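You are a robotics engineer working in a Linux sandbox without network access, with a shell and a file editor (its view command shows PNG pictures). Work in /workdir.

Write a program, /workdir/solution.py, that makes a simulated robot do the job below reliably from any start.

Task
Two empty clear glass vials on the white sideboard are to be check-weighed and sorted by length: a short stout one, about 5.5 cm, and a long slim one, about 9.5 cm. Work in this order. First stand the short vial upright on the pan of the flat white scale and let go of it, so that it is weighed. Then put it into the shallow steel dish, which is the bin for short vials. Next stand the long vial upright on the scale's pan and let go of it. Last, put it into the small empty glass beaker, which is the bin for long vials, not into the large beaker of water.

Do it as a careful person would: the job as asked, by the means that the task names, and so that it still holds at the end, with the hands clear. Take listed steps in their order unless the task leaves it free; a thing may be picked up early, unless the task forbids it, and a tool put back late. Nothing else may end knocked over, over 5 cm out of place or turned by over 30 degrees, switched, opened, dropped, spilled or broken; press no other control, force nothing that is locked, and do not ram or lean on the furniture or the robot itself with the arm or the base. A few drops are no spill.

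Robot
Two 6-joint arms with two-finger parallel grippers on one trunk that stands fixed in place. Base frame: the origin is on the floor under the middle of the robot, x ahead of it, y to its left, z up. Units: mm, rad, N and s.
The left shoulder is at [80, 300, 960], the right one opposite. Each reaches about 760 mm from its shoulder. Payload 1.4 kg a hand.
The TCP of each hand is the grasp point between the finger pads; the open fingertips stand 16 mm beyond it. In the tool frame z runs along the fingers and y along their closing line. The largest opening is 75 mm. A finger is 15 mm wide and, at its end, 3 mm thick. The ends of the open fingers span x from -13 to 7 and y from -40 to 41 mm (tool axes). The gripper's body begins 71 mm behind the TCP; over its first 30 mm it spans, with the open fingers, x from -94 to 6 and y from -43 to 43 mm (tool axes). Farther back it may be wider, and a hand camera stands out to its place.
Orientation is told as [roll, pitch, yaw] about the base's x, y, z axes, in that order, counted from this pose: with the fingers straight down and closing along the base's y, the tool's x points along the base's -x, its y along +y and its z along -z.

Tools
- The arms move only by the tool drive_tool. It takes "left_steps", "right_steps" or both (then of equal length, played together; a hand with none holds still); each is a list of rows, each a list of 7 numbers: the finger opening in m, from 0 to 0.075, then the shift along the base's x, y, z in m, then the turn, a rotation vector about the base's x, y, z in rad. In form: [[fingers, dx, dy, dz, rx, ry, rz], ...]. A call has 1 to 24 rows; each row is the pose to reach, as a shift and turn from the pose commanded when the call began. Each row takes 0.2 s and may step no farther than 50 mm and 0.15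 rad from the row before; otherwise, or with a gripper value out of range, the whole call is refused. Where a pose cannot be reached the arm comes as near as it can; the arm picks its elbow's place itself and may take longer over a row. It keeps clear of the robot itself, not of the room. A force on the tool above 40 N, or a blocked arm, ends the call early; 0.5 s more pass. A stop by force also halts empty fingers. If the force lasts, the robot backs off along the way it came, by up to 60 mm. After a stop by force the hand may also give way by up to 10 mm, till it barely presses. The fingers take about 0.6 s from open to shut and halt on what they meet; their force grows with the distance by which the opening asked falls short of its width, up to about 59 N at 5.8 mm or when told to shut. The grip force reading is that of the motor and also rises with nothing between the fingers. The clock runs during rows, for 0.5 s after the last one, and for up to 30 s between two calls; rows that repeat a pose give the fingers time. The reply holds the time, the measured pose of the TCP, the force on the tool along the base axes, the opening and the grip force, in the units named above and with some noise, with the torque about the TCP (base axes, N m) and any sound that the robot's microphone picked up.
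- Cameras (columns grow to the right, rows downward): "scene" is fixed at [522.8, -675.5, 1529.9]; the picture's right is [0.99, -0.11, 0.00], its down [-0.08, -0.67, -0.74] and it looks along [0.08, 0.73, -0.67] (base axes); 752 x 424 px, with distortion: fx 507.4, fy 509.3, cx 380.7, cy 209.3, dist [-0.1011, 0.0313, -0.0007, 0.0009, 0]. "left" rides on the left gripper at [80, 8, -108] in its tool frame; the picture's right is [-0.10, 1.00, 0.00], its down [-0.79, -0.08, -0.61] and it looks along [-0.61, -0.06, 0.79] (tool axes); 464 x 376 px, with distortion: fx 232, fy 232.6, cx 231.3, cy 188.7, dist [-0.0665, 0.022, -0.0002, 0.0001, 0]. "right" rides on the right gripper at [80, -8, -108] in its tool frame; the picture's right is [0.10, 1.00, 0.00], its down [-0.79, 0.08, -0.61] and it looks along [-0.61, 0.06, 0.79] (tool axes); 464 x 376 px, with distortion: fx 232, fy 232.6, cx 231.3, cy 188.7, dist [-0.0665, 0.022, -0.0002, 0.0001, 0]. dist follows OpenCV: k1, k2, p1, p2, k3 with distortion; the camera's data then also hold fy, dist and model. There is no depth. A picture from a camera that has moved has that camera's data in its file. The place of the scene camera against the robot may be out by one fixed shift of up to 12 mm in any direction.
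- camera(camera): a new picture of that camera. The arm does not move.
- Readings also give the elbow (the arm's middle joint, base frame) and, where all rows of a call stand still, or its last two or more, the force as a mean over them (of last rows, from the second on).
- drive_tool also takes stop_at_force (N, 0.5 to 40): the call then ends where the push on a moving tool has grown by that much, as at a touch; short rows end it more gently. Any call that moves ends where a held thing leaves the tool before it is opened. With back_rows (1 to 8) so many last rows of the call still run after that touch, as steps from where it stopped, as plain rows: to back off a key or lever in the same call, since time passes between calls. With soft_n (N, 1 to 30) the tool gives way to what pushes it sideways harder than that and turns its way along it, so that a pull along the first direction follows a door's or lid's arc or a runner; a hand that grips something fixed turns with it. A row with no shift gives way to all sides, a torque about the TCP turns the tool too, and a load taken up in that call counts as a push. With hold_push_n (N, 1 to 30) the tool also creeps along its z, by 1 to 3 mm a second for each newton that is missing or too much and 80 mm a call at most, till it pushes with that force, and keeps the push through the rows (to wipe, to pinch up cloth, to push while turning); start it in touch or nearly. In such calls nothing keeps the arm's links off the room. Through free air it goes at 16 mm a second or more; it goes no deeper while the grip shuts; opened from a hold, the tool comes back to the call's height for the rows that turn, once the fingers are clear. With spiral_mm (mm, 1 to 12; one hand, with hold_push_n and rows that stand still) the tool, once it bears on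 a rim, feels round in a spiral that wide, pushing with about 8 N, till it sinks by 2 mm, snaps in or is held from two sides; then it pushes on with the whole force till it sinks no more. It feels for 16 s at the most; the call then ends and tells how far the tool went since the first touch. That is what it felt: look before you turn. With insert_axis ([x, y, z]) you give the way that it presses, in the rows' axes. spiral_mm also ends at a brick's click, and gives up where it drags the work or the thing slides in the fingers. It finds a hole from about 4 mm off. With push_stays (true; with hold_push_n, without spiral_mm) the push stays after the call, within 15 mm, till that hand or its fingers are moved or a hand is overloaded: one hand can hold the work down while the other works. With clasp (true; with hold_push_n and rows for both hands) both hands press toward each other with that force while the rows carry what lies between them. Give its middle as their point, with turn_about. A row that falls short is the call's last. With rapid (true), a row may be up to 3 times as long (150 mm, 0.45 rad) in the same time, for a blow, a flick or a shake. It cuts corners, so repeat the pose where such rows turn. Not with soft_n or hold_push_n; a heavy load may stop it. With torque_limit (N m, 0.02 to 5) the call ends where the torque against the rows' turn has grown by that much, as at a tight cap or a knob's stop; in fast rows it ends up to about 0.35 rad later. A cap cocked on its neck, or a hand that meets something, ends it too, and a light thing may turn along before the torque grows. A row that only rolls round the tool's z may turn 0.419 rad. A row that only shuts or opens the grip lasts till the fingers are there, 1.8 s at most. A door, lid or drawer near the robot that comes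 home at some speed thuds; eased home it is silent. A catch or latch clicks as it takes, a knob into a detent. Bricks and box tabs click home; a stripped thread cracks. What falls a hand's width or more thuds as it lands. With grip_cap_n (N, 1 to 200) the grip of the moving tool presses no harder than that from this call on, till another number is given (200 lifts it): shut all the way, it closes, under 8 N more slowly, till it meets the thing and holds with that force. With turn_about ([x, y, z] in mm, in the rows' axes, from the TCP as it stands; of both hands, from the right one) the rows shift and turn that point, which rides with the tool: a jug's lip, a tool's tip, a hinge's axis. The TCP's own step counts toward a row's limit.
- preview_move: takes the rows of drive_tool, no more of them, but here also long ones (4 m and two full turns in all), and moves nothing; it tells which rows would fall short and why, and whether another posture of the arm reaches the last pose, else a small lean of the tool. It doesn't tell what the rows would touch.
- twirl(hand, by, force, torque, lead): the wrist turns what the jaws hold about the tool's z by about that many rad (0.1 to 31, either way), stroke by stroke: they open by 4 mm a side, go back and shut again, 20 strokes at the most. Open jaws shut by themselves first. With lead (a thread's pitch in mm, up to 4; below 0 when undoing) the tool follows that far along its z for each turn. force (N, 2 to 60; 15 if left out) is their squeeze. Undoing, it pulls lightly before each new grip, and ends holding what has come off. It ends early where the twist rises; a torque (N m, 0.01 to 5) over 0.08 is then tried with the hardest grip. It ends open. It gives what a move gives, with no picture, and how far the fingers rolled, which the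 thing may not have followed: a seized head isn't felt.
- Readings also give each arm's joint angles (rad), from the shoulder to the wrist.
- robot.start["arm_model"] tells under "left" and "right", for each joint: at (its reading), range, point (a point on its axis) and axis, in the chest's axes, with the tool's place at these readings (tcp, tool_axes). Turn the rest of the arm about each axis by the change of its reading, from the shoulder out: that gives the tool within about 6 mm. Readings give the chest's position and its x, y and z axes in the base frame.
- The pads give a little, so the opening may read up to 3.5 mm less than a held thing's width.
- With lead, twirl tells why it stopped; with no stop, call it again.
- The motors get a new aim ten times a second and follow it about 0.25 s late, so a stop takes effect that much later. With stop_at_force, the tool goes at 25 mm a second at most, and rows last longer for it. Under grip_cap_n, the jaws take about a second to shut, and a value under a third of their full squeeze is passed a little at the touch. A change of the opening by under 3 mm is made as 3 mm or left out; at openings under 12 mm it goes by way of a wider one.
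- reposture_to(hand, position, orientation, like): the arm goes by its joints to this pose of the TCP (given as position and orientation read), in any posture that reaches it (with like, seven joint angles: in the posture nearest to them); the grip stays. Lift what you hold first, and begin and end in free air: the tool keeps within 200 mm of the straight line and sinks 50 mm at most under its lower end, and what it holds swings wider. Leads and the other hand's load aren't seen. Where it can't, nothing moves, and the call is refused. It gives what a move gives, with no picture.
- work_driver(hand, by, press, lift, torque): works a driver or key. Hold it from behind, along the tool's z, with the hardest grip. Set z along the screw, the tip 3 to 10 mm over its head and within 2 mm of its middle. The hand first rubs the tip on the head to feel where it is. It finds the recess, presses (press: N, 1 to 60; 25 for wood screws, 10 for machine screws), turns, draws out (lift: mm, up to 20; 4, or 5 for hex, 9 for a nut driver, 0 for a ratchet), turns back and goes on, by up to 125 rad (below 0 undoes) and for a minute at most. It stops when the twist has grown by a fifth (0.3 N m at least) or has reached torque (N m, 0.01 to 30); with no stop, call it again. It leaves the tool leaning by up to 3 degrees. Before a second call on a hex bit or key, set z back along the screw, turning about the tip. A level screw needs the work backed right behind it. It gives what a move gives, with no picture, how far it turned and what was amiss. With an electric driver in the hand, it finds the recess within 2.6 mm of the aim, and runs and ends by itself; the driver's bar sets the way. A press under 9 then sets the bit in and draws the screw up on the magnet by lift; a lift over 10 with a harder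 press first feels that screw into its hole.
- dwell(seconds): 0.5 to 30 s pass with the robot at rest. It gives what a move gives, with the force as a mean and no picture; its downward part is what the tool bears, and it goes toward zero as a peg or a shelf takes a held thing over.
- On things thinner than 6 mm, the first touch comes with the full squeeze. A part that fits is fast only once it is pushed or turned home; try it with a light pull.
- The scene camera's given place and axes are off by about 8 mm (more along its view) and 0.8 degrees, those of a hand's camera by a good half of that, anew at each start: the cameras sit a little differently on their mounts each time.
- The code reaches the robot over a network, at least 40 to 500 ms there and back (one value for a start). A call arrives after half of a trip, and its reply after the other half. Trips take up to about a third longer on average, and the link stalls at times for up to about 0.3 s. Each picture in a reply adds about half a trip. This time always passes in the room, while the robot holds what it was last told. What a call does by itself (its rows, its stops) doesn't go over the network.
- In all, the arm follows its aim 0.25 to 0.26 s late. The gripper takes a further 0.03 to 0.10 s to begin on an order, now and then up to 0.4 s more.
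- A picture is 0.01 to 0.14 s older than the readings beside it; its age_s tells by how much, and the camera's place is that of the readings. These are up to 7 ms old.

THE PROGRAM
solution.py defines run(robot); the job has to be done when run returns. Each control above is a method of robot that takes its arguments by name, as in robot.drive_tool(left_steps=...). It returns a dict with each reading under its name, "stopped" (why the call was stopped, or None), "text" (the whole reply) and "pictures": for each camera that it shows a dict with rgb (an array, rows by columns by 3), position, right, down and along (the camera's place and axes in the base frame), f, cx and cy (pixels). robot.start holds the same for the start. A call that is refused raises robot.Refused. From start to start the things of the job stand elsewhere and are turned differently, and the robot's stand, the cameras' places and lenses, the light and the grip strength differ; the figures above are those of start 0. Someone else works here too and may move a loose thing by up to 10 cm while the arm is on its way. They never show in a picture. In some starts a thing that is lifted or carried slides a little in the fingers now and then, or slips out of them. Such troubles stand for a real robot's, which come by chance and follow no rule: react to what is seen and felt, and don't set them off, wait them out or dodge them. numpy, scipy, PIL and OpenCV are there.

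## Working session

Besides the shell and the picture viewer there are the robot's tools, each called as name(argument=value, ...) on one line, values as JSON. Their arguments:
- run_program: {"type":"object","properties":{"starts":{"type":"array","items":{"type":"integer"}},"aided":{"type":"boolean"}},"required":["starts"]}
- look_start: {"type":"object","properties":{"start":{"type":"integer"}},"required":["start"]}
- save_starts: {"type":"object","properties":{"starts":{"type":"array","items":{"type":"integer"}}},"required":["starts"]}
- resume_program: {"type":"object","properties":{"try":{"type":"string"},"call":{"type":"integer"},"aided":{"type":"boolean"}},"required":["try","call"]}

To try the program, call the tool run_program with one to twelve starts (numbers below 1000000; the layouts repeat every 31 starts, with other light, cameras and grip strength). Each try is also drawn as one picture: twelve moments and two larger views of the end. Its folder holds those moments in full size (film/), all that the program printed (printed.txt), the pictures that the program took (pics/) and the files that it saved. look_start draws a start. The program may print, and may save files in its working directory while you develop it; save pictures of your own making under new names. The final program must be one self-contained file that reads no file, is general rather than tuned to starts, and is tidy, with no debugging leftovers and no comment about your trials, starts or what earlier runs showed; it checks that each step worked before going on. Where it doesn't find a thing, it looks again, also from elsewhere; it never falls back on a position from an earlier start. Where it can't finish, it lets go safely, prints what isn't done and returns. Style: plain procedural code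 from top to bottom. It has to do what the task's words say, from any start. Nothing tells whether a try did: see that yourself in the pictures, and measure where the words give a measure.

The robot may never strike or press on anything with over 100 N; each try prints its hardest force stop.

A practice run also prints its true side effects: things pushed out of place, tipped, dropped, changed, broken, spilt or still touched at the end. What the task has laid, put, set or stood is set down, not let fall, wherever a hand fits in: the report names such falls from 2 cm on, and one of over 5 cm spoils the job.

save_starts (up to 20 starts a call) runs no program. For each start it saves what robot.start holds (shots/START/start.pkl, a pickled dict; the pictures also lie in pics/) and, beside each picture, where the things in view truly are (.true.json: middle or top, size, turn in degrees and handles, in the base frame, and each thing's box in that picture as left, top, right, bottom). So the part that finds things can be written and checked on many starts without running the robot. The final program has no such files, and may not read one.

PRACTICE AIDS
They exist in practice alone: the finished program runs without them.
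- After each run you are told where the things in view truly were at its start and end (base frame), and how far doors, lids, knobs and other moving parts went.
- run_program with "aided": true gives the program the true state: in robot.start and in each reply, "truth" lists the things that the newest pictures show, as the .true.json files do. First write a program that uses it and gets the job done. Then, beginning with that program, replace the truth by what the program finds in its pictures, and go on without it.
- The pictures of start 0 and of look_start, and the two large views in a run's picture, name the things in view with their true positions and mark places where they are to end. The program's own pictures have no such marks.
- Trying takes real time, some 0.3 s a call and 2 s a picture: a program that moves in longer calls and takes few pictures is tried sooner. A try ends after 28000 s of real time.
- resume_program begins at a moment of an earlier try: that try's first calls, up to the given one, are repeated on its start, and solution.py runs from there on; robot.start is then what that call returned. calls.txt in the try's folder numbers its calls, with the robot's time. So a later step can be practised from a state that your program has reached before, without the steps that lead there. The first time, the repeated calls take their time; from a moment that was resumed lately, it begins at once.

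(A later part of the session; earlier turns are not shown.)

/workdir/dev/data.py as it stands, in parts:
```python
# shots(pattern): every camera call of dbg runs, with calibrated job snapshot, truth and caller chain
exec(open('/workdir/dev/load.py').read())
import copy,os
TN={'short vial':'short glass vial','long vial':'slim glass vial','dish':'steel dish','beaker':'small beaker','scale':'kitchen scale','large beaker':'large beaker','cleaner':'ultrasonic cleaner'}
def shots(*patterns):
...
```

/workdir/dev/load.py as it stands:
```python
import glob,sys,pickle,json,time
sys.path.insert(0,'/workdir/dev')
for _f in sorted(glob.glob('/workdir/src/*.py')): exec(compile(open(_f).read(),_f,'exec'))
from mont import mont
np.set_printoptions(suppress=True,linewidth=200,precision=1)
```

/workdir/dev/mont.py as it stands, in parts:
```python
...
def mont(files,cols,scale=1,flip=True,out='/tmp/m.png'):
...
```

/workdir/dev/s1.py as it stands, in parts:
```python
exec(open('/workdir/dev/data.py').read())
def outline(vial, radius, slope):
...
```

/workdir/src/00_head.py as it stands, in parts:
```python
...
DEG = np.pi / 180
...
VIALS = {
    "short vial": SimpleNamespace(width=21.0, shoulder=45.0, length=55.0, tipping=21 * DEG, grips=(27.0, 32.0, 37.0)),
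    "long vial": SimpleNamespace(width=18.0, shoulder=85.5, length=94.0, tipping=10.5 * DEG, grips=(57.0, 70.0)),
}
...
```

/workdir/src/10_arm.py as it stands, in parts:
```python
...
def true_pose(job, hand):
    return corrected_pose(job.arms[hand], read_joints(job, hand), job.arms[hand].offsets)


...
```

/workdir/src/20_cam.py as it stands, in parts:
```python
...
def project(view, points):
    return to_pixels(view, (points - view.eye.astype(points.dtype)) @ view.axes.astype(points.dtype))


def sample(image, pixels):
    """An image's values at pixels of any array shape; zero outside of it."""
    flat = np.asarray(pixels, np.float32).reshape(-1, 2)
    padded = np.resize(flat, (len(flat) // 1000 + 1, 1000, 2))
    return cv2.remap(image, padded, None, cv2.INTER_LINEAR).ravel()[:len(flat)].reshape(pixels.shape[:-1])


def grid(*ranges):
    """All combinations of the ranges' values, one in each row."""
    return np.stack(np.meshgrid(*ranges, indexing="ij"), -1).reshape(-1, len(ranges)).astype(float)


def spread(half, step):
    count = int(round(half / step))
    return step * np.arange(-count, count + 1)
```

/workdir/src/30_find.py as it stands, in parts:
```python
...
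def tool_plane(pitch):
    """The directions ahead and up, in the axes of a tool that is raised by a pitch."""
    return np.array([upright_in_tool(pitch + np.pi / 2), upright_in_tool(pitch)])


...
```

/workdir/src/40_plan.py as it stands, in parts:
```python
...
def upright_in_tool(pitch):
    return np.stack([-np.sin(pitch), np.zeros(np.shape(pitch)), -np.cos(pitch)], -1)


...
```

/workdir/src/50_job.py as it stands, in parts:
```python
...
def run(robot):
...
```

```bash
cd /workdir; python3 dev/rep.py 2 runs/011_* | grep -E "==|update_lean|update_grip|take " | cut -c1-170 | head -150
```

```text
== 011_start1 OK t0/0 123 calls r0/2 r0/1 r0/0 r21/17
   29 take  -> {hand=right width=20.7 pitch=0.94 foot=[27.6  0.  21. ]}  err(ahead,side,up) [6.5 2.6 0.4] tilt est 0 true 0 foot 824
   30 update_grip  -> None  err(ahead,side,up) [ 6.5  2.6 -0.6] tilt est 0 true 0 foot 824
   34 update_grip  -> None  err(ahead,side,up) [ 5.8 -0.5 -2. ] tilt est 1 true 0 foot 844
   34 update_lean  -> None  err(ahead,side,up) [ 5.6 -0.5 -2.1] tilt est 2 true 0 foot 844
   55 take  -> {hand=left width=28.0 pitch=1.01 foot=[25.9  0.  16.6]}  err(ahead,side,up) [ 1.6 -2.6  0.6] tilt est 0 true 0 foot 840
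   56 update_grip  -> None  err(ahead,side,up) [ 1.6 -2.6  0.6] tilt est 0 true 0 foot 840
   60 update_grip  -> None  err(ahead,side,up) [ 1.1 -1.6 -0.4] tilt est 6 true 5 foot 826
   60 update_lean  -> None  err(ahead,side,up) [ 0.9 -1.6 -0.4] tilt est 9 true 5 foot 826
   81 take  -> {hand=right width=23.2 pitch=1.02 foot=[49.6  0.  29.5]}  err(ahead,side,up) [ 2.3 -0.6  0.8] tilt est 0 true 0 foot 824
   82 update_grip  -> None  err(ahead,side,up) [ 2.3 -0.6 -0.2] tilt est 0 true 0 foot 824
   87 update_grip  -> None  err(ahead,side,up) [ 4.6  2.7 -1.8] tilt est 1 true 1 foot 839
   87 update_lean  -> None  err(ahead,side,up) [ 4.6  2.7 -1.8] tilt est 1 true 1 foot 839
   109 take  -> {hand=right width=23.5 pitch=1.15 foot=[65.4  0.  27.4]}  err(ahead,side,up) [-0.9 -0.2  0.4] tilt est 0 true 0 foot 843
   110 update_grip  -> None  err(ahead,side,up) [-0.9 -0.2  3.4] tilt est 0 true 0 foot 843
   114 update_grip  -> None  err(ahead,side,up) [-0.5  0.9 -1.2] tilt est 15 true 15 foot 882
   114 update_lean  -> None  err(ahead,side,up) [-4.6  0.9 -2.1] tilt est 13 true 15 foot 882
== 011_start11 OK t0/0 159 calls weak0.14 NO:take weak0.12 r0/1 r0/2 r0/2 beaker6 beaker4 beaker4 beaker4 NO:lower_into_beaker YES:bin_moved r19/12
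   28 take  -> None  
   38 take  -> {hand=right width=28.6 pitch=0.87 foot=[25.2 -0.  19.5]}  err(ahead,side,up) [1.4 1.1 0.6] tilt est 0 true 0 foot 823
   39 update_grip  -> None  err(ahead,side,up) [ 1.4  1.1 -0.4] tilt est 0 true 0 foot 823
   43 update_grip  -> None  err(ahead,side,up) [ 3.5 -0.2 -1.7] tilt est 0 true 0 foot 846
   43 update_lean  -> None  err(ahead,side,up) [ 3.5 -0.2 -1.8] tilt est 1 true 0 foot 846
   64 take  -> {hand=left width=20.8 pitch=0.94 foot=[29.6  0.  20.2]}  err(ahead,side,up) [ 3.4 -0.8  0.6] tilt est 0 true 1 foot 841
   65 update_grip  -> None  err(ahead,side,up) [ 2.5 -1.3 -2.4] tilt est 0 true 1 foot 841
   69 update_grip  -> None  err(ahead,side,up) [ 1.4 -0.5 -3.6] tilt est 0 true 1 foot 830
   69 update_lean  -> None  err(ahead,side,up) [ 1.2 -0.5 -3.6] tilt est 1 true 1 foot 830
   90 take  -> {hand=right width=17.0 pitch=0.88 foot=[46.   0.  35.5]}  err(ahead,side,up) [ 2.9 -1.2  0.5] tilt est 0 true 0 foot 823
   91 update_grip  -> None  err(ahead,side,up) [ 2.9 -1.2 -0.5] tilt est 0 true 0 foot 823
   96 update_grip  -> None  err(ahead,side,up) [ 5.3  2.5 -5.7] tilt est 0 true 1 foot 844
   96 update_lean  -> None  err(ahead,side,up) [ 5.1  2.5 -5.7] tilt est 1 true 1 foot 844
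   122 take  -> {hand=right width=17.3 pitch=1.15 foot=[63.9  0.  27.2]}  err(ahead,side,up) [-5.8 -0.5  1.1] tilt est 1 true 1 foot 839
   123 update_grip  -> None  err(ahead,side,up) [-5.8 -0.5 -0.9] tilt est 1 true 1 foot 839
   129 update_grip  -> None  err(ahead,side,up) [-1.5  1.6 -6. ] tilt est 7 true 7 foot 897
   129 update_lean  -> None  err(ahead,side,up) [17.8  1.7 -3.8] tilt est 6 true 7 foot 897
   139 update_grip  -> None  err(ahead,side,up) [16.9  1.3  4.3] tilt est 4 true 5 foot 897
   139 update_lean  -> None  err(ahead,side,up) [-2.9  1.2  3.1] tilt est 2 true 5 foot 897
   149 update_grip  -> None  err(ahead,side,up) [ 0.2  4.2 -5. ] tilt est 8 true 11 foot 890
   149 update_lean  -> None  err(ahead,side,up) [-1.4  4.2 -5.2] tilt est 7 true 11 foot 890
== 011_start12 OK t0/0 267 calls NO:feel_down NO:feel_down NO:feel_down NO:set_down NO:feel_down NO:feel_down NO:feel_down NO:set_down let_go r0/0 r0/9 r0/1 r2/0 beaker3
   29 take  -> {hand=left width=20.5 pitch=1.0 foot=[24.8 -0.  16.8]}  err(ahead,side,up) [8.4 1.5 0.1] tilt est 0 true 0 foot 827
   30 update_grip  -> None  err(ahead,side,up) [  8.4   1.6 -27.9] tilt est 0 true 0 foot 827
   35 update_grip  -> None  err(ahead,side,up) [ 10.3   2.3 -42.4] tilt est 0 true 0 foot 872
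   35 update_lean  -> None  err(ahead,side,up) [ 10.3   2.3 -42.4] tilt est 0 true 0 foot 872
   39 update_grip  -> None  err(ahead,side,up) [ 11.2   2.9 -39. ] tilt est 0 true 0 foot 884
   39 update_lean  -> None  err(ahead,side,up) [ 11.2   2.9 -39. ] tilt est 0 true 0 foot 884
   60 update_grip  -> None  err(ahead,side,up) [ 10.1   1.2 -40.3] tilt est 0 true 0 foot 884
   60 update_lean  -> None  err(ahead,side,up) [ 10.1   1.2 -40.3] tilt est 0 true 0 foot 884
   81 update_grip  -> None  err(ahead,side,up) [ 11.1   1.1 -37.5] tilt est 0 true 1 foot 884
   81 update_lean  -> None  err(ahead,side,up) [ 11.1   1.1 -37.5] tilt est 0 true 1 foot 884
   102 update_grip  -> None  err(ahead,side,up) [ 10.5   2.2 -39.8] tilt est 0 true 1 foot 883
   102 update_lean  -> None  err(ahead,side,up) [ 10.5   2.2 -39.8] tilt est 0 true 1 foot 883
   123 update_grip  -> None  err(ahead,side,up) [ 10.2   1.8 -39.1] tilt est 0 true 0 foot 882
   123 update_lean  -> None  err(ahead,side,up) [ 10.2   1.8 -39.1] tilt est 0 true 0 foot 882
   144 update_grip  -> None  err(ahead,side,up) [ 10.6   1.  -39.3] tilt est 0 true 0 foot 885
   144 update_lean  -> None  err(ahead,side,up) [ 10.6   1.  -39.3] tilt est 0 true 0 foot 885
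   175 take  -> {hand=right width=28.4 pitch=0.93 foot=[23.1  0.  18.9]}  err(ahead,side,up) [-0.  -2.7  1.2] tilt est 0 true 0 foot 842
   176 update_grip  -> None  err(ahead,side,up) [-0.  -2.7  1.2] tilt est 0 true 0 foot 842
   180 update_grip  -> None  err(ahead,side,up) [ 0.7 -2.2 -0.3] tilt est 1 true 1 foot 841
   180 update_lean  -> None  err(ahead,side,up) [ 0.7 -2.2 -0.3] tilt est 1 true 1 foot 841
   202 take  -> {hand=left width=20.7 pitch=1.01 foot=[26.5 -0.  16.4]}  err(ahead,side,up) [5.1 3.3 1.2] tilt est 0 true 0 foot 842
   203 update_grip  -> None  err(ahead,side,up) [5.1 3.3 1.2] tilt est 0 true 0 foot 842
   207 update_grip  -> None  err(ahead,side,up) [3.1 3.4 1. ] tilt est 5 true 5 foot 825
   207 update_lean  -> None  err(ahead,side,up) [3.2 3.4 0.9] tilt est 2 true 5 foot 825
   226 take  -> {hand=right width=17.2 pitch=1.02 foot=[49.3  0.  30.3]}  err(ahead,side,up) [ 3.9 -1.8  0.6] tilt est 0 true 1 foot 824
   227 update_grip  -> None  err(ahead,side,up) [ 3.8 -1.8 -3.4] tilt est 0 true 1 foot 824
   232 update_grip  -> None  err(ahead,side,up) [ 6.3  0.6 -4.7] tilt est 1 true 1 foot 846
   232 update_lean  -> None  err(ahead,side,up) [ 6.   0.6 -4.7] tilt est 2 true 1 foot 846
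   253 take  -> {hand=right width=17.4 pitch=1.01 foot=[59.6  0.  35.9]}  err(ahead,side,up) [-1.8 -2.4  1. ] tilt est 1 true 1 foot 838
   254 update_grip  -> None  err(ahead,side,up) [-1.8 -2.4 -6. ] tilt est 1 true 1 foot 838
   258 update_grip  -> None  err(ahead,side,up) [-1.4 -2.5 -0.7] tilt est 1 true 1 foot 902
   258 update_lean  -> None  err(ahead,side,up) [-0.5 -2.5 -0.8] tilt est 1 true 1 foot 902
== 011_start18 OK t0/0 124 calls r0/1 r0/7 r0/1 r5/12
   29 take  -> {hand=right width=20.4 pitch=0.87 foot=[24.6  0.  22.2]}  err(ahead,side,up) [8.3 0.8 0.5] tilt est 0 true 0 foot 823
   30 update_grip  -> None  err(ahead,side,up) [ 7.7  0.  -2.5] tilt est 0 true 0 foot 823
   34 update_grip  -> None  err(ahead,side,up) [ 7.5 -2.1 -3.8] tilt est 1 true 1 foot 844
   34 update_lean  -> None  err(ahead,side,up) [ 7.5 -2.1 -3.8] tilt est 1 true 1 foot 844
   57 take  -> {hand=left width=28.7 pitch=1.0 foot=[22.2 -0.  15.2]}  err(ahead,side,up) [-1.5  0.6  1.5] tilt est 0 true 0 foot 839
   58 update_grip  -> None  err(ahead,side,up) [-1.5  0.6  0.5] tilt est 0 true 0 foot 839
   62 update_grip  -> None  err(ahead,side,up) [-3.2  0.7 -1.4] tilt est 6 true 6 foot 825
   62 update_lean  -> None  err(ahead,side,up) [-3.2  0.7 -1.4] tilt est 4 true 6 foot 825
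   81 take  -> {hand=right width=17.3 pitch=0.94 foot=[47.8  0.  32.6]}  err(ahead,side,up) [-0.1 -2.2  0.8] tilt est 0 true 1 foot 824
   82 update_grip  -> None  err(ahead,side,up) [-0.1 -2.2 -1.2] tilt est 0 true 1 foot 824
   86 update_grip  -> None  err(ahead,side,up) [ 1.6  0.3 -2.3] tilt est 1 true 1 foot 843
   86 update_lean  -> None  err(ahead,side,up) [ 1.8  0.3 -2.3] tilt est 0 true 1 foot 843
   108 take  -> {hand=right width=17.3 pitch=1.08 foot=[63.1  0.  32.9]}  err(ahead,side,up) [ 2.6 -2.4  1.2] tilt est 0 true 0 foot 840
   109 update_grip  -> None  err(ahead,side,up) [ 2.6 -2.4 -1.8] tilt est 0 true 0 foot 840
   114 update_grip  -> None  err(ahead,side,up) [ 4.1 -3.  -2.9] tilt est 11 true 11 foot 892
   114 update_lean  -> None  err(ahead,side,up) [ 4.7 -3.  -2.8] tilt est 10 true 11 foot 892
== 011_start19 OK t0/0 143 calls r0/1 r0/3 r0/3 r20/18
   28 take  -> {hand=right width=20.6 pitch=0.8 foot=[24.4  0.  22. ]}  err(ahead,side,up) [3.1 0.2 0.8] tilt est 0 true 0 foot 823
   29 update_grip  -> None  err(ahead,side,up) [ 3.1  0.2 -2.2] tilt est 0 true 0 foot 823
   33 update_grip  -> None  err(ahead,side,up) [ 3.4 -0.1 -2.6] tilt est 1 true 0 foot 845
   33 update_lean  -> None  err(ahead,side,up) [ 3.3 -0.1 -2.6] tilt est 2 true 0 foot 845
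   54 take  -> {hand=left width=28.4 pitch=0.95 foot=[30.7  0.  21.1]}  err(ahead,side,up) [0.4 0.4 1.7] tilt est 0 true 0 foot 841
   55 update_grip  -> None  err(ahead,side,up) [0.4 0.4 2.7] tilt est 0 true 0 foot 841
   60 update_grip  -> None  err(ahead,side,up) [-1.9 -0.6 -8.8] tilt est 0 true 0 foot 827
   60 update_lean  -> None  err(ahead,side,up) [-2.5 -0.6 -8.8] tilt est 2 true 0 foot 827
   64 update_grip  -> None  err(ahead,side,up) [ -1.6  -2.5 -36.6] tilt est 0 true 2 foot 835
   64 update_lean  -> None  err(ahead,side,up) [ -1.6  -2.5 -36.6] tilt est 0 true 2 foot 835
   68 update_grip  -> None  err(ahead,side,up) [ -1.6  -2.6 -34.6] tilt est 0 true 2 foot 865
   68 update_lean  -> None  err(ahead,side,up) [ -1.6  -2.6 -34.6] tilt est 0 true 2 foot 865
   99 take  -> {hand=right width=17.0 pitch=0.88 foot=[47.   0.  35.4]}  err(ahead,side,up) [ 6.1  0.1 -0.7] tilt est 0 true 1 foot 824
   100 update_grip  -> None  err(ahead,side,up) [ 6.1  0.1 -1.7] tilt est 0 true 1 foot 824
   105 update_grip  -> None  err(ahead,side,up) [ 7.3  3.1 -3.8] tilt est 1 true 1 foot 843
   105 update_lean  -> None  err(ahead,side,up) [ 7.   3.1 -3.8] tilt est 2 true 1 foot 843
   128 take  -> {hand=right width=17.3 pitch=1.15 foot=[64.   0.  27.9]}  err(ahead,side,up) [-0.3 -0.5  0.9] tilt est 0 true 1 foot 840
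   129 update_grip  -> None  err(ahead,side,up) [-0.3 -0.5 -0.1] tilt est 0 true 1 foot 840
   134 update_grip  -> None  err(ahead,side,up) [ 1.4 -1.  -5.2] tilt est 15 true 15 foot 889
   134 update_lean  -> None  err(ahead,side,up) [-0.9 -1.  -5.7] tilt est 12 true 15 foot 889
== 011_start3 OK t0/0 129 calls r0/1 r0/1 r0/1 beaker8 beaker5 r14/1
   28 take  -> {hand=right width=20.4 pitch=0.8 foot=[23.8  0.  21.8]}  err(ahead,side,up) [ 9.6 -2.5  0.4] tilt est 0 true 1 foot 824
   29 update_grip  -> None  err(ahead,side,up) [ 9.6 -2.5 -2.6] tilt est 0 true 1 foot 824
   33 update_grip  -> None  err(ahead,side,up) [12.3 -1.6 -4.5] tilt est 1 true 2 foot 845
   33 update_lean  -> None  err(ahead,side,up) [12.3 -1.6 -4.5] tilt est 1 true 2 foot 845
   55 take  -> {hand=right width=20.6 pitch=0.87 foot=[25.5  0.  20.3]}  err(ahead,side,up) [ 2.  -0.4  1.7] tilt est 1 true 0 foot 841
   56 update_grip  -> None  err(ahead,side,up) [ 2.  -0.4  0.7] tilt est 1 true 0 foot 841
   60 update_grip  -> None  err(ahead,side,up) [ 3.3  1.1 -5.5] tilt est 1 true 1 foot 828
   60 update_lean  -> None  err(ahead,side,up) [ 3.3  1.1 -5.5] tilt est 1 true 1 foot 828
   84 take  -> {hand=right width=17.2 pitch=0.74 foot=[41.4  0.  41.6]}  err(ahead,side,up) [ 1.8 -0.5  0.7] tilt est 0 true 0 foot 823
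   85 update_grip  -> None  err(ahead,side,up) [ 1.8 -0.5 -3.3] tilt est 0 true 0 foot 823
   90 update_grip  -> None  err(ahead,side,up) [ 4.4  2.  -6.3] tilt est 1 true 1 foot 845
   90 update_lean  -> None  err(ahead,side,up) [ 4.1  2.  -6.3] tilt est 2 true 1 foot 845
   114 take  -> {hand=right width=17.2 pitch=0.73 foot=[49.2  0.  51.3]}  err(ahead,side,up) [ 1.  -0.7  1.6] tilt est 0 true 0 foot 842
   115 update_grip  -> None  err(ahead,side,up) [ 1.  -0.7  4.6] tilt est 0 true 0 foot 842
   119 update_grip  -> None  err(ahead,side,up) [ 1.4 -0.7 -3.1] tilt est 1 true 1 foot 892
   119 update_lean  -> None  err(ahead,side,up) [-14.   -0.7  -2.3] tilt est 3 true 1 foot 892
== 011_start30 OK t0/0 140 calls r0/3 stop let_go r11/3 r0/2 r7/3
   29 take  -> {hand=right width=20.8 pitch=0.8 foot=[21.3  0.  22.1]}  err(ahead,side,up) [6.5 1.  0.7] tilt est 0 true 0 foot 823
   30 update_grip  -> None  err(ahead,side,up) [ 6.5  1.  -0.3] tilt est 0 true 0 foot 823
   34 update_grip  -> None  err(ahead,side,up) [ 9.4  0.6 -3.9] tilt est 0 true 1 foot 844
   34 update_lean  -> None  err(ahead,side,up) [ 9.3  0.6 -3.9] tilt est 2 true 1 foot 844
   58 take  -> {hand=left width=28.8 pitch=1.08 foot=[32.8  0.  16.5]}  err(ahead,side,up) [-1.   1.3 25.3] tilt est 0 true 0 foot 818
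   71 take  -> {hand=left width=20.8 pitch=1.09 foot=[33.4 -0.  15.5]}  err(ahead,side,up) [2.1 0.1 0.7] tilt est 0 true 1 foot 841
   72 update_grip  -> None  err(ahead,side,up) [ 2.1  0.1 -2.3] tilt est 0 true 1 foot 841
   76 update_grip  -> None  err(ahead,side,up) [ 1.7  0.9 -3.7] tilt est 6 true 6 foot 827
   76 update_lean  -> None  err(ahead,side,up) [ 1.4  0.9 -3.7] tilt est 7 true 6 foot 827
   96 take  -> {hand=right width=17.1 pitch=0.8 foot=[39.2 -0.  36.5]}  err(ahead,side,up) [ 3.7 -1.2  0.2] tilt est 1 true 1 foot 819
   97 update_grip  -> None  err(ahead,side,up) [ 3.7 -1.2 -1.8] tilt est 1 true 1 foot 819
   101 update_grip  -> None  err(ahead,side,up) [6.  2.6 5.8] tilt est 1 true 1 foot 840
   101 update_lean  -> None  err(ahead,side,up) [6.  2.6 5.8] tilt est 1 true 1 foot 840
   105 update_grip  -> None  err(ahead,side,up) [6.1 2.2 5.7] tilt est 1 true 1 foot 833
   105 update_lean  -> None  err(ahead,side,up) [6.1 2.2 5.7] tilt est 1 true 1 foot 833
   126 take  -> {hand=right width=17.4 pitch=1.01 foot=[56.  -0.  34.5]}  err(ahead,side,up) [ 0.6 -0.4 -0. ] tilt est 1 true 1 foot 834
   127 update_grip  -> None  err(ahead,side,up) [ 0.6 -0.4 -1. ] tilt est 1 true 1 foot 834
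   131 update_grip  -> None  err(ahead,side,up) [ 3.8  0.8 -2.4] tilt est 3 true 3 foot 891
   131 update_lean  -> None  err(ahead,side,up) [-0.8  0.8 -2.6] tilt est 3 true 3 foot 891
== 011_start5 OK t0/0 127 calls r0/1 weak0.17 r0/2 r0/1 r4/4
   29 take  -> {hand=right width=28.8 pitch=0.88 foot=[28.9  0.  22.3]}  err(ahead,side,up) [-2.9  2.6  1.8] tilt est 0 true 0 foot 824
   30 update_grip  -> None  err(ahead,side,up) [-2.9  2.6  0.8] tilt est 0 true 0 foot 824
```

```bash
cd /workdir; cat > /tmp/g1.py <<'E'
exec(open('/workdir/dev/data.py').read())
sys.path.insert(0,'/workdir/dev')
from mont import mont
ims=[]
seen=set()
for s in shots('011_*','009_*','008_*'):
    if 'update_grip' in s.fns and s.held.name==sys.argv[1] and 'hover' in s.fns:
        key=(s.run.split('_')[1],s.hand,round(s.held.width))
        if key in seen: continue
        seen.add(key)
        i=s.picture['rgb'][...,::-1][::-1,::-1][0:260,132:332].copy()
        cv2.putText(i,'%s:%d'%(s.run,s.k),(3,250),0,.5,(0,255,255),1); ims.append(i)
print(len(ims))
mont(ims[:28],7,1.1)
E
python3 /tmp/g1.py "short vial"; cat dev/mont.py
```

```text
34
import cv2,sys,numpy as np,glob,os
def mont(files,cols,scale=1,flip=True,out='/tmp/m.png'):
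    ims=[]
    for f in files:
        i=cv2.imread(f) if isinstance(f,str) else f
        if flip and isinstance(f,str) and 'scene' not in f: i=i[::-1,::-1].copy()
        i=cv2.resize(i,None,fx=scale,fy=scale,interpolation=cv2.INTER_CUBIC if scale>1 else cv2.INTER_AREA)
        if isinstance(f,str): cv2.putText(i,os.path.basename(f)[:-4],(5,15),0,.5,(0,255,255),1)
        ims.append(i)
    H=max(i.shape[0] for i in ims);W=max(i.shape[1] for i in ims)
    ims=[np.pad(i,((0,H-i.shape[0]),(0,W-i.shape[1]),(0,0))) for i in ims]
    while len(ims)%cols: ims.append(np.zeros_like(ims[0]))
    cv2.imwrite(out,np.vstack([np.hstack(ims[k:k+cols]) for k in range(0,len(ims),cols)]))
if __name__=='__main__': mont(sys.argv[3:],int(sys.argv[1]),float(sys.argv[2]))
```

View /tmp/m.png

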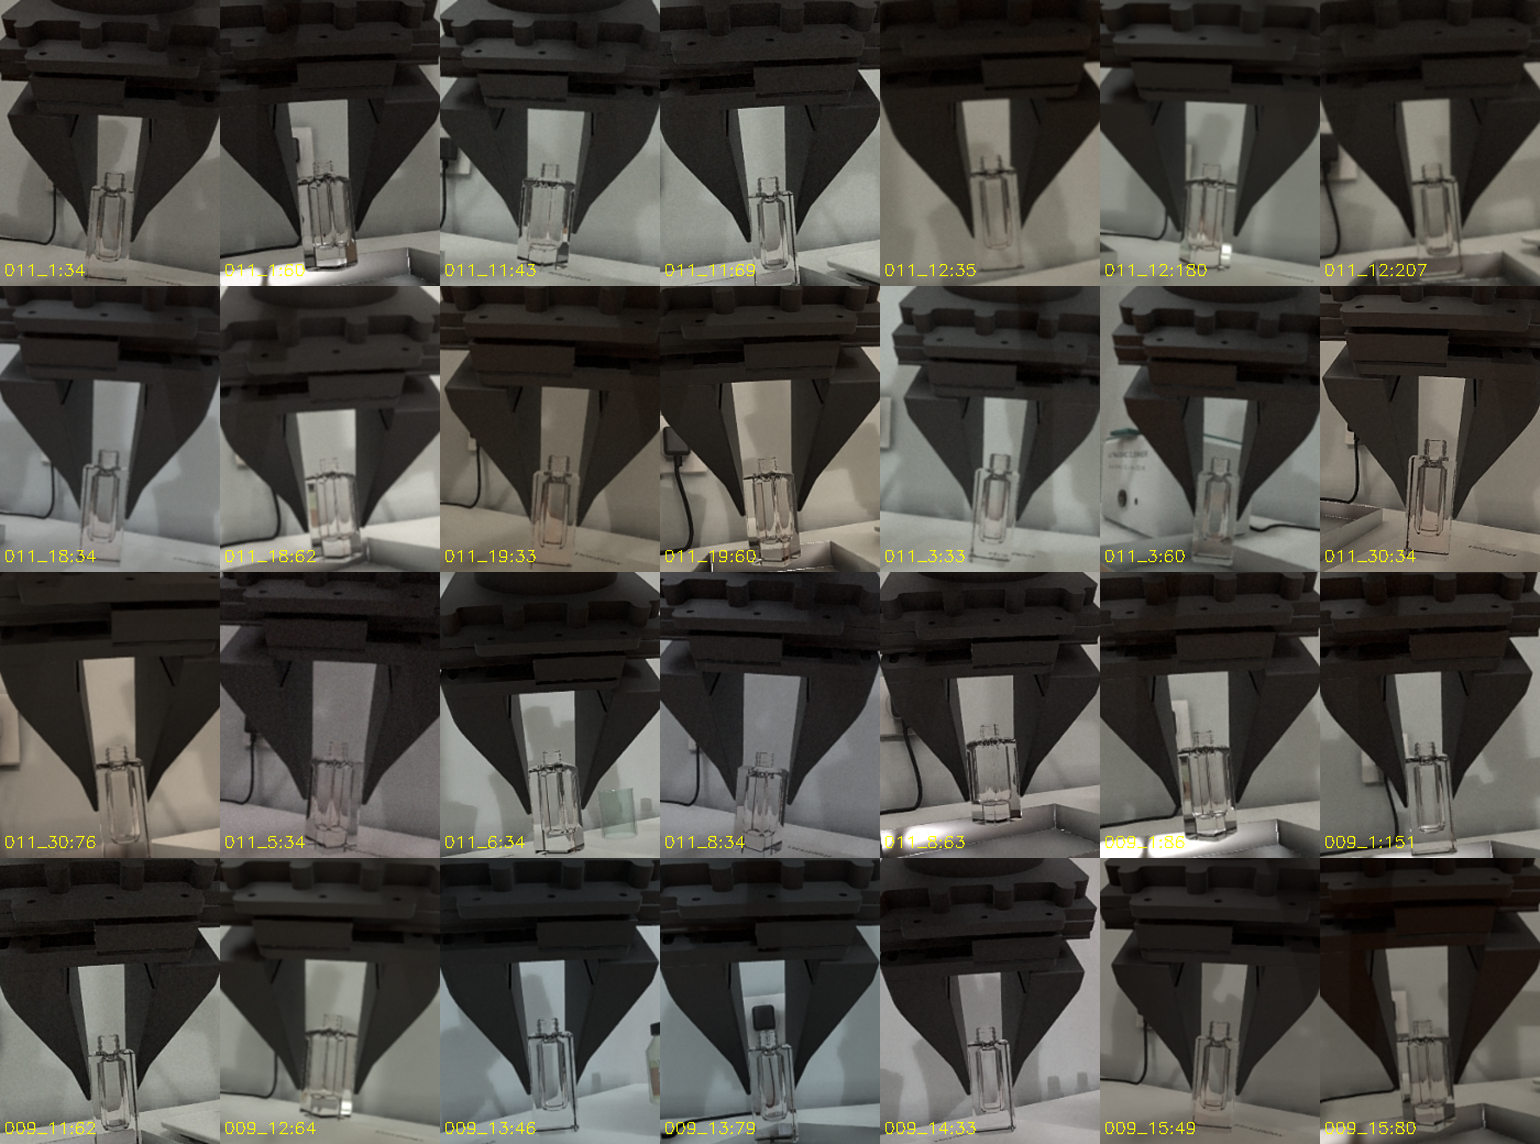

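```bash
cd /workdir; cat > /tmp/g2.py <<'E'
exec(open('/workdir/dev/data.py').read())
D=[]
for s in shots('011_*','009_*','008_*','010_*'):
    if 'update_grip' in s.fns:
        h=s.held; t=s.T.get(TN[h.name]); 
        if t is None: continue
        p,R=true_pose(s.job,h.hand); up=R@upright_in_tool(h.pitch); v=VIALS[h.name]
        # true height of the TCP above the foot, along the estimated axis
        grip=(p-np.array(t['centre']))@up+v.length/2
        view=s.view()
        D.append(dict(run=s.run,k=s.k,view=SimpleNamespace(**{k:getattr(view,k) for k in ('eye','axes','light')},picture={k:x for k,x in view.picture.items() if k!='rgb'}),p=p,R=R,held=h,grip=grip,tilt=t['tilt'],esttilt=np.arccos(up[2])/DEG,hover='hover' in s.fns,width=s.job.reading[h.hand+'_grip_width']))
D=[d for d in D if d['width']>14]
pickle.dump(D,open('/tmp/grip.pkl','wb')); print(len(D))
E
python3 /tmp/g2.py
cat > /tmp/g3.py <<'E'
exec(open('/workdir/dev/load.py').read())
sys.path.insert(0,'/workdir/dev')
from mont import mont
D=pickle.load(open('/tmp/grip.pkl','rb'))
ims=[];seen=set()
for d in D:
    h=d['held']; v=VIALS[h.name]
    key=(d['run'],h.name,h.hand,round(h.width),d['hover'],round(d['grip']/6))
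    if key in seen or h.name!=sys.argv[1]: continue
    seen.add(key)
    ah,upv=tool_plane(h.pitch); a=h.foot@ah
    hs=np.arange(35,-40,-0.5)+v.shoulder-d['grip']; ys=spread(14,0.5)
    g=grid(hs,ys); pts=d['p']+(a*ah+g[:,:1]*upv+g[:,1:]*[0,1,0])@d['R'].T
    im=sample(d['view'].light,project(d['view'],pts)).reshape(len(hs),len(ys))
    im=np.uint8(np.clip((im-np.percentile(im,80))*200+200,0,255)); im=cv2.cvtColor(im,8); im[70,:5]=(0,0,255)
    cv2.putText(im,d['run'][2:],(0,146),0,.3,(0,255,255),1); ims.append(im)
print(len(ims)); mont(ims[:96],24,1.1)
E
python3 /tmp/g3.py "long vial"
```

```text
Traceback (most recent call last):
  File "/tmp/g2.py", line 3, in <module>
    for s in shots('011_*','009_*','008_*','010_*'):
             ~~~~~^^^^^^^^^^^^^^^^^^^^^^^^^^^^^^^^^
  File "<string>", line 8, in shots
FileNotFoundError: [Errno 2] No such file or directory: '/workdir/runs/010_start12/log.pkl'
Traceback (most recent call last):
  File "/tmp/g3.py", line 4, in <module>
    D=pickle.load(open('/tmp/grip.pkl','rb'))
                  ~~~~^^^^^^^^^^^^^^^^^^^^^^
FileNotFoundError: [Errno 2] No such file or directory: '/tmp/grip.pkl'
```

View /tmp/m.png

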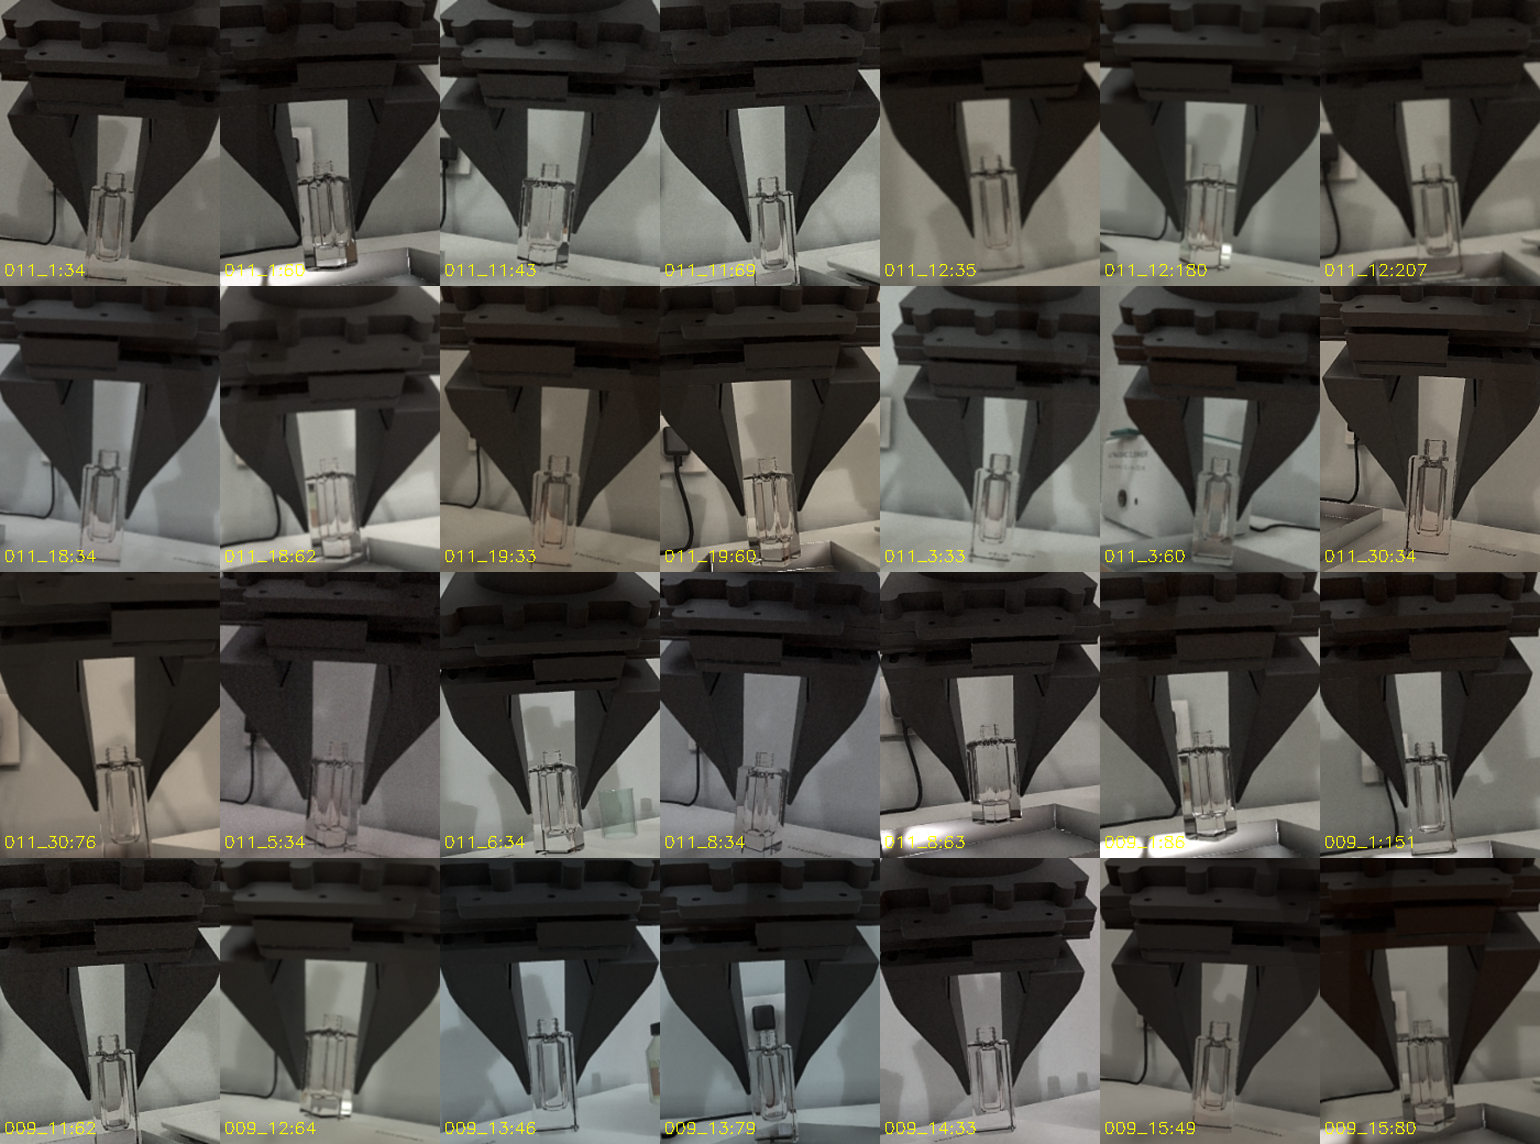

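```bash
cd /workdir; sed -i "s/,'010_\*'//" /tmp/g2.py; python3 /tmp/g2.py && python3 /tmp/g3.py "long vial"
```

```text
234
66
```

View /tmp/m.png

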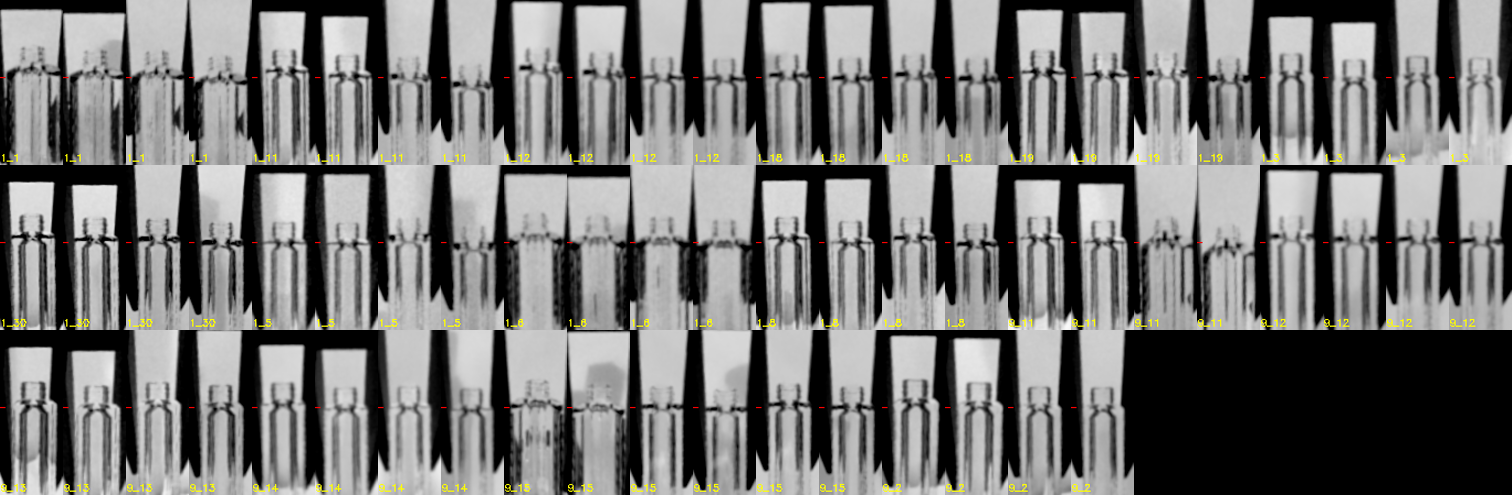

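```bash
cd /workdir; cat > /tmp/g4.py <<'E'
exec(open('/workdir/dev/load.py').read())
D=pickle.load(open('/tmp/grip.pkl','rb'))
def meas(d,w=5,up=0.0,calm=0.5):
    held=d['held']; view=d['view']; position,axes=d['p'],d['R']; vial=VIALS[held.name]
    ahead, upv = tool_plane(held.pitch)
    heights = np.arange(-18, 62, 0.5)
    points = (held.foot @ ahead) * ahead + heights[:, None, None] * upv + spread(w, 0.5)[:, None] * [0, 1, 0]
    strip = sample(view.light, project(view, position + points @ axes.T))
    lines = np.tanh((ndimage.grey_closing(strip, (15, 1)) - strip) / 0.4).mean(1)
    lines = ndimage.uniform_filter1d(lines,5)
    neck = ndimage.uniform_filter1d(lines,13)
    sc = lines[:-46] + up*neck[14:-32] - calm*neck[36:-10]
    hs=heights[:-46]
    i=sc.argmax(); second=sc[abs(hs-hs[i])>5].max()
    return vial.shoulder-hs[i], sc[i], second
for kw in [dict(),dict(w=6.5),dict(w=4),dict(up=0.5),dict(up=1,calm=1),dict(up=.5,calm=1,w=6.5)]:
  print(kw)
  for name in VIALS:
    R=np.array([[*meas(d,**kw),d['grip'],d['hover']] for d in D if d['held'].name==name]); e=R[:,0]-R[:,3]
    print('  ',name,len(R),'err take %.1f±%.1f hover %.1f±%.1f'%(e[R[:,4]==0].mean(),e[R[:,4]==0].std(),e[R[:,4]==1].mean(),e[R[:,4]==1].std()),'min %.1f max %.1f'%(e.min(),e.max()),'score min %.2f med %.2f margin min %.2f ratio %.2f'%(R[:,1].min(),np.median(R[:,1]),(R[:,1]-R[:,2]).min(),(R[:,2]/R[:,1]).max()))
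for d in D:
    r=meas(d,up=.5,calm=1,w=6.5)
    if abs(r[0]-d['grip'])>5.5 or r[2]/r[1]>.75: print(d['run'],d['k'],d['held'].name,np.round(r,2),'%.1f'%d['grip'],d['tilt'],round(d['esttilt']))
E
python3 /tmp/g4.py
```

```text
{}
   short vial 162 err take -3.2±2.8 hover -3.3±3.4 min -21.2 max 5.4 score min 0.47 med 0.84 margin min 0.05 ratio 0.90
   long vial 72 err take -1.1±1.1 hover 0.5±1.5 min -4.0 max 3.8 score min 0.34 med 0.58 margin min 0.28 ratio 0.38
{'w': 6.5}
   short vial 162 err take -3.8±4.1 hover -3.4±3.4 min -24.9 max 5.4 score min 0.37 med 0.82 margin min 0.03 ratio 0.93
   long vial 72 err take -1.4±1.1 hover 0.2±1.4 min -4.0 max 3.3 score min 0.34 med 0.59 margin min 0.21 ratio 0.48
{'w': 4}
   short vial 162 err take -3.1±2.7 hover -3.0±2.8 min -8.3 max 5.4 score min 0.51 med 0.86 margin min 0.00 ratio 0.99
   long vial 72 err take -0.9±1.2 hover 0.8±1.4 min -3.5 max 3.8 score min 0.38 med 0.62 margin min 0.33 ratio 0.37
{'up': 0.5}
   short vial 162 err take -3.2±2.8 hover -3.3±3.3 min -21.2 max 5.4 score min 0.54 med 0.87 margin min 0.03 ratio 0.95
   long vial 72 err take -1.1±1.1 hover 0.5±1.5 min -4.0 max 3.8 score min 0.37 med 0.62 margin min 0.21 ratio 0.45
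{'up': 1, 'calm': 1}
   short vial 162 err take -3.2±2.8 hover -3.3±3.3 min -21.2 max 5.4 score min 0.54 med 0.90 margin min 0.01 ratio 0.98
   long vial 72 err take -1.0±1.1 hover 0.5±1.5 min -3.7 max 3.8 score min 0.38 med 0.65 margin min 0.09 ratio 0.76
{'up': 0.5, 'calm': 1, 'w': 6.5}
   short vial 162 err take -3.3±2.8 hover -3.4±3.4 min -21.2 max 5.4 score min 0.40 med 0.85 margin min 0.02 ratio 0.96
   long vial 72 err take -1.3±1.1 hover 0.2±1.4 min -4.0 max 3.3 score min 0.36 med 0.62 margin min 0.20 ratio 0.45
011_11 39 short vial [28.5  0.7  0.5] 32.4 0 0
011_12 30 short vial [24.   0.9  0.5] 30.1 0 0
011_3 60 short vial [12.   0.5  0.4] 33.2 1 1
011_6 56 short vial [21.5  0.8  0.3] 27.9 0 0
011_8 63 short vial [24.   1.   0.7] 25.5 5 6
009_1 50 short vial [45.5  0.5  0.5] 46.4 1 1
009_1 165 short vial [31.   0.9  0.3] 37.7 4 1
009_1 172 short vial [31.   0.9  0.3] 37.6 6 1
009_1 179 short vial [30.5  0.9  0.3] 36.5 3 6
009_1 186 short vial [31.   0.9  0.3] 37.6 7 1
009_1 190 short vial [31.   0.9  0.3] 36.9 3 1
009_1 240 short vial [26.   0.9  0.3] 32.6 1 1
009_1 253 short vial [26.   0.9  0.5] 31.5 2 1
009_1 308 short vial [22.   0.9  0.4] 28.1 1 1
009_1 319 short vial [21.   0.7  0.3] 27.3 2 6
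009_1 378 short vial [31.   0.9  0.3] 36.6 1 1
009_14 69 short vial [26.5  0.8  0.6] 27.8 0 0
009_6 31 short vial [29.   0.9  0.4] 35.6 0 0
009_6 35 short vial [29.   0.9  0.3] 34.6 1 0
009_6 39 short vial [29.   0.9  0.3] 34.6 1 0
009_6 62 short vial [29.   0.9  0.3] 35.4 1 0
009_6 97 short vial [25.5  0.9  0.3] 32.9 1 0
009_6 101 short vial [25.5  0.9  0.6] 31.4 0 0
009_6 122 short vial [25.5  0.9  0.6] 31.1 3 0
009_6 136 short vial [25.5  0.9  0.4] 31.4 4 0
009_6 165 short vial [9.  0.7 0.2] 17.3 4 0
009_6 169 short vial [9.  0.8 0.4] 15.6 4 1
009_6 176 short vial [9.  0.7 0.2] 16.1 3 0
009_6 210 short vial [21.   0.8  0.3] 28.8 1 1
009_6 214 short vial [21.   0.9  0.4] 27.6 1 0
009_6 221 short vial [21.   0.8  0.4] 28.0 2 1
009_6 228 short vial [21.   0.8  0.4] 28.5 3 1
009_6 235 short vial [21.   0.8  0.4] 27.6 3 0
009_6 242 short vial [21.5  0.8  0.4] 27.1 4 0
009_6 249 short vial [21.5  0.8  0.2] 27.2 4 0
009_6 274 short vial [21.5  0.9  0.3] 30.0 0 1
009_6 278 short vial [25.5  0.9  0.7] 31.7 0 1
009_6 285 short vial [25.5  0.9  0.6] 32.3 1 1
009_6 292 short vial [25.5  0.9  0.4] 31.5 2 0
009_6 313 short vial [25.5  0.9  0.3] 31.2 5 1
009_6 336 short vial [25.   0.9  0.3] 32.2 2 0
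009_6 369 short vial [25.5  0.8  0.5] 33.0 0 0
009_6 408 short vial [27.   0.8  0.3] 33.2 0 1
009_8 44 short vial [41.5  0.6  0.5] 41.4 1 0
```

```bash
cd /workdir; python3 /tmp/g3.py "short vial"
```

```text
90
```

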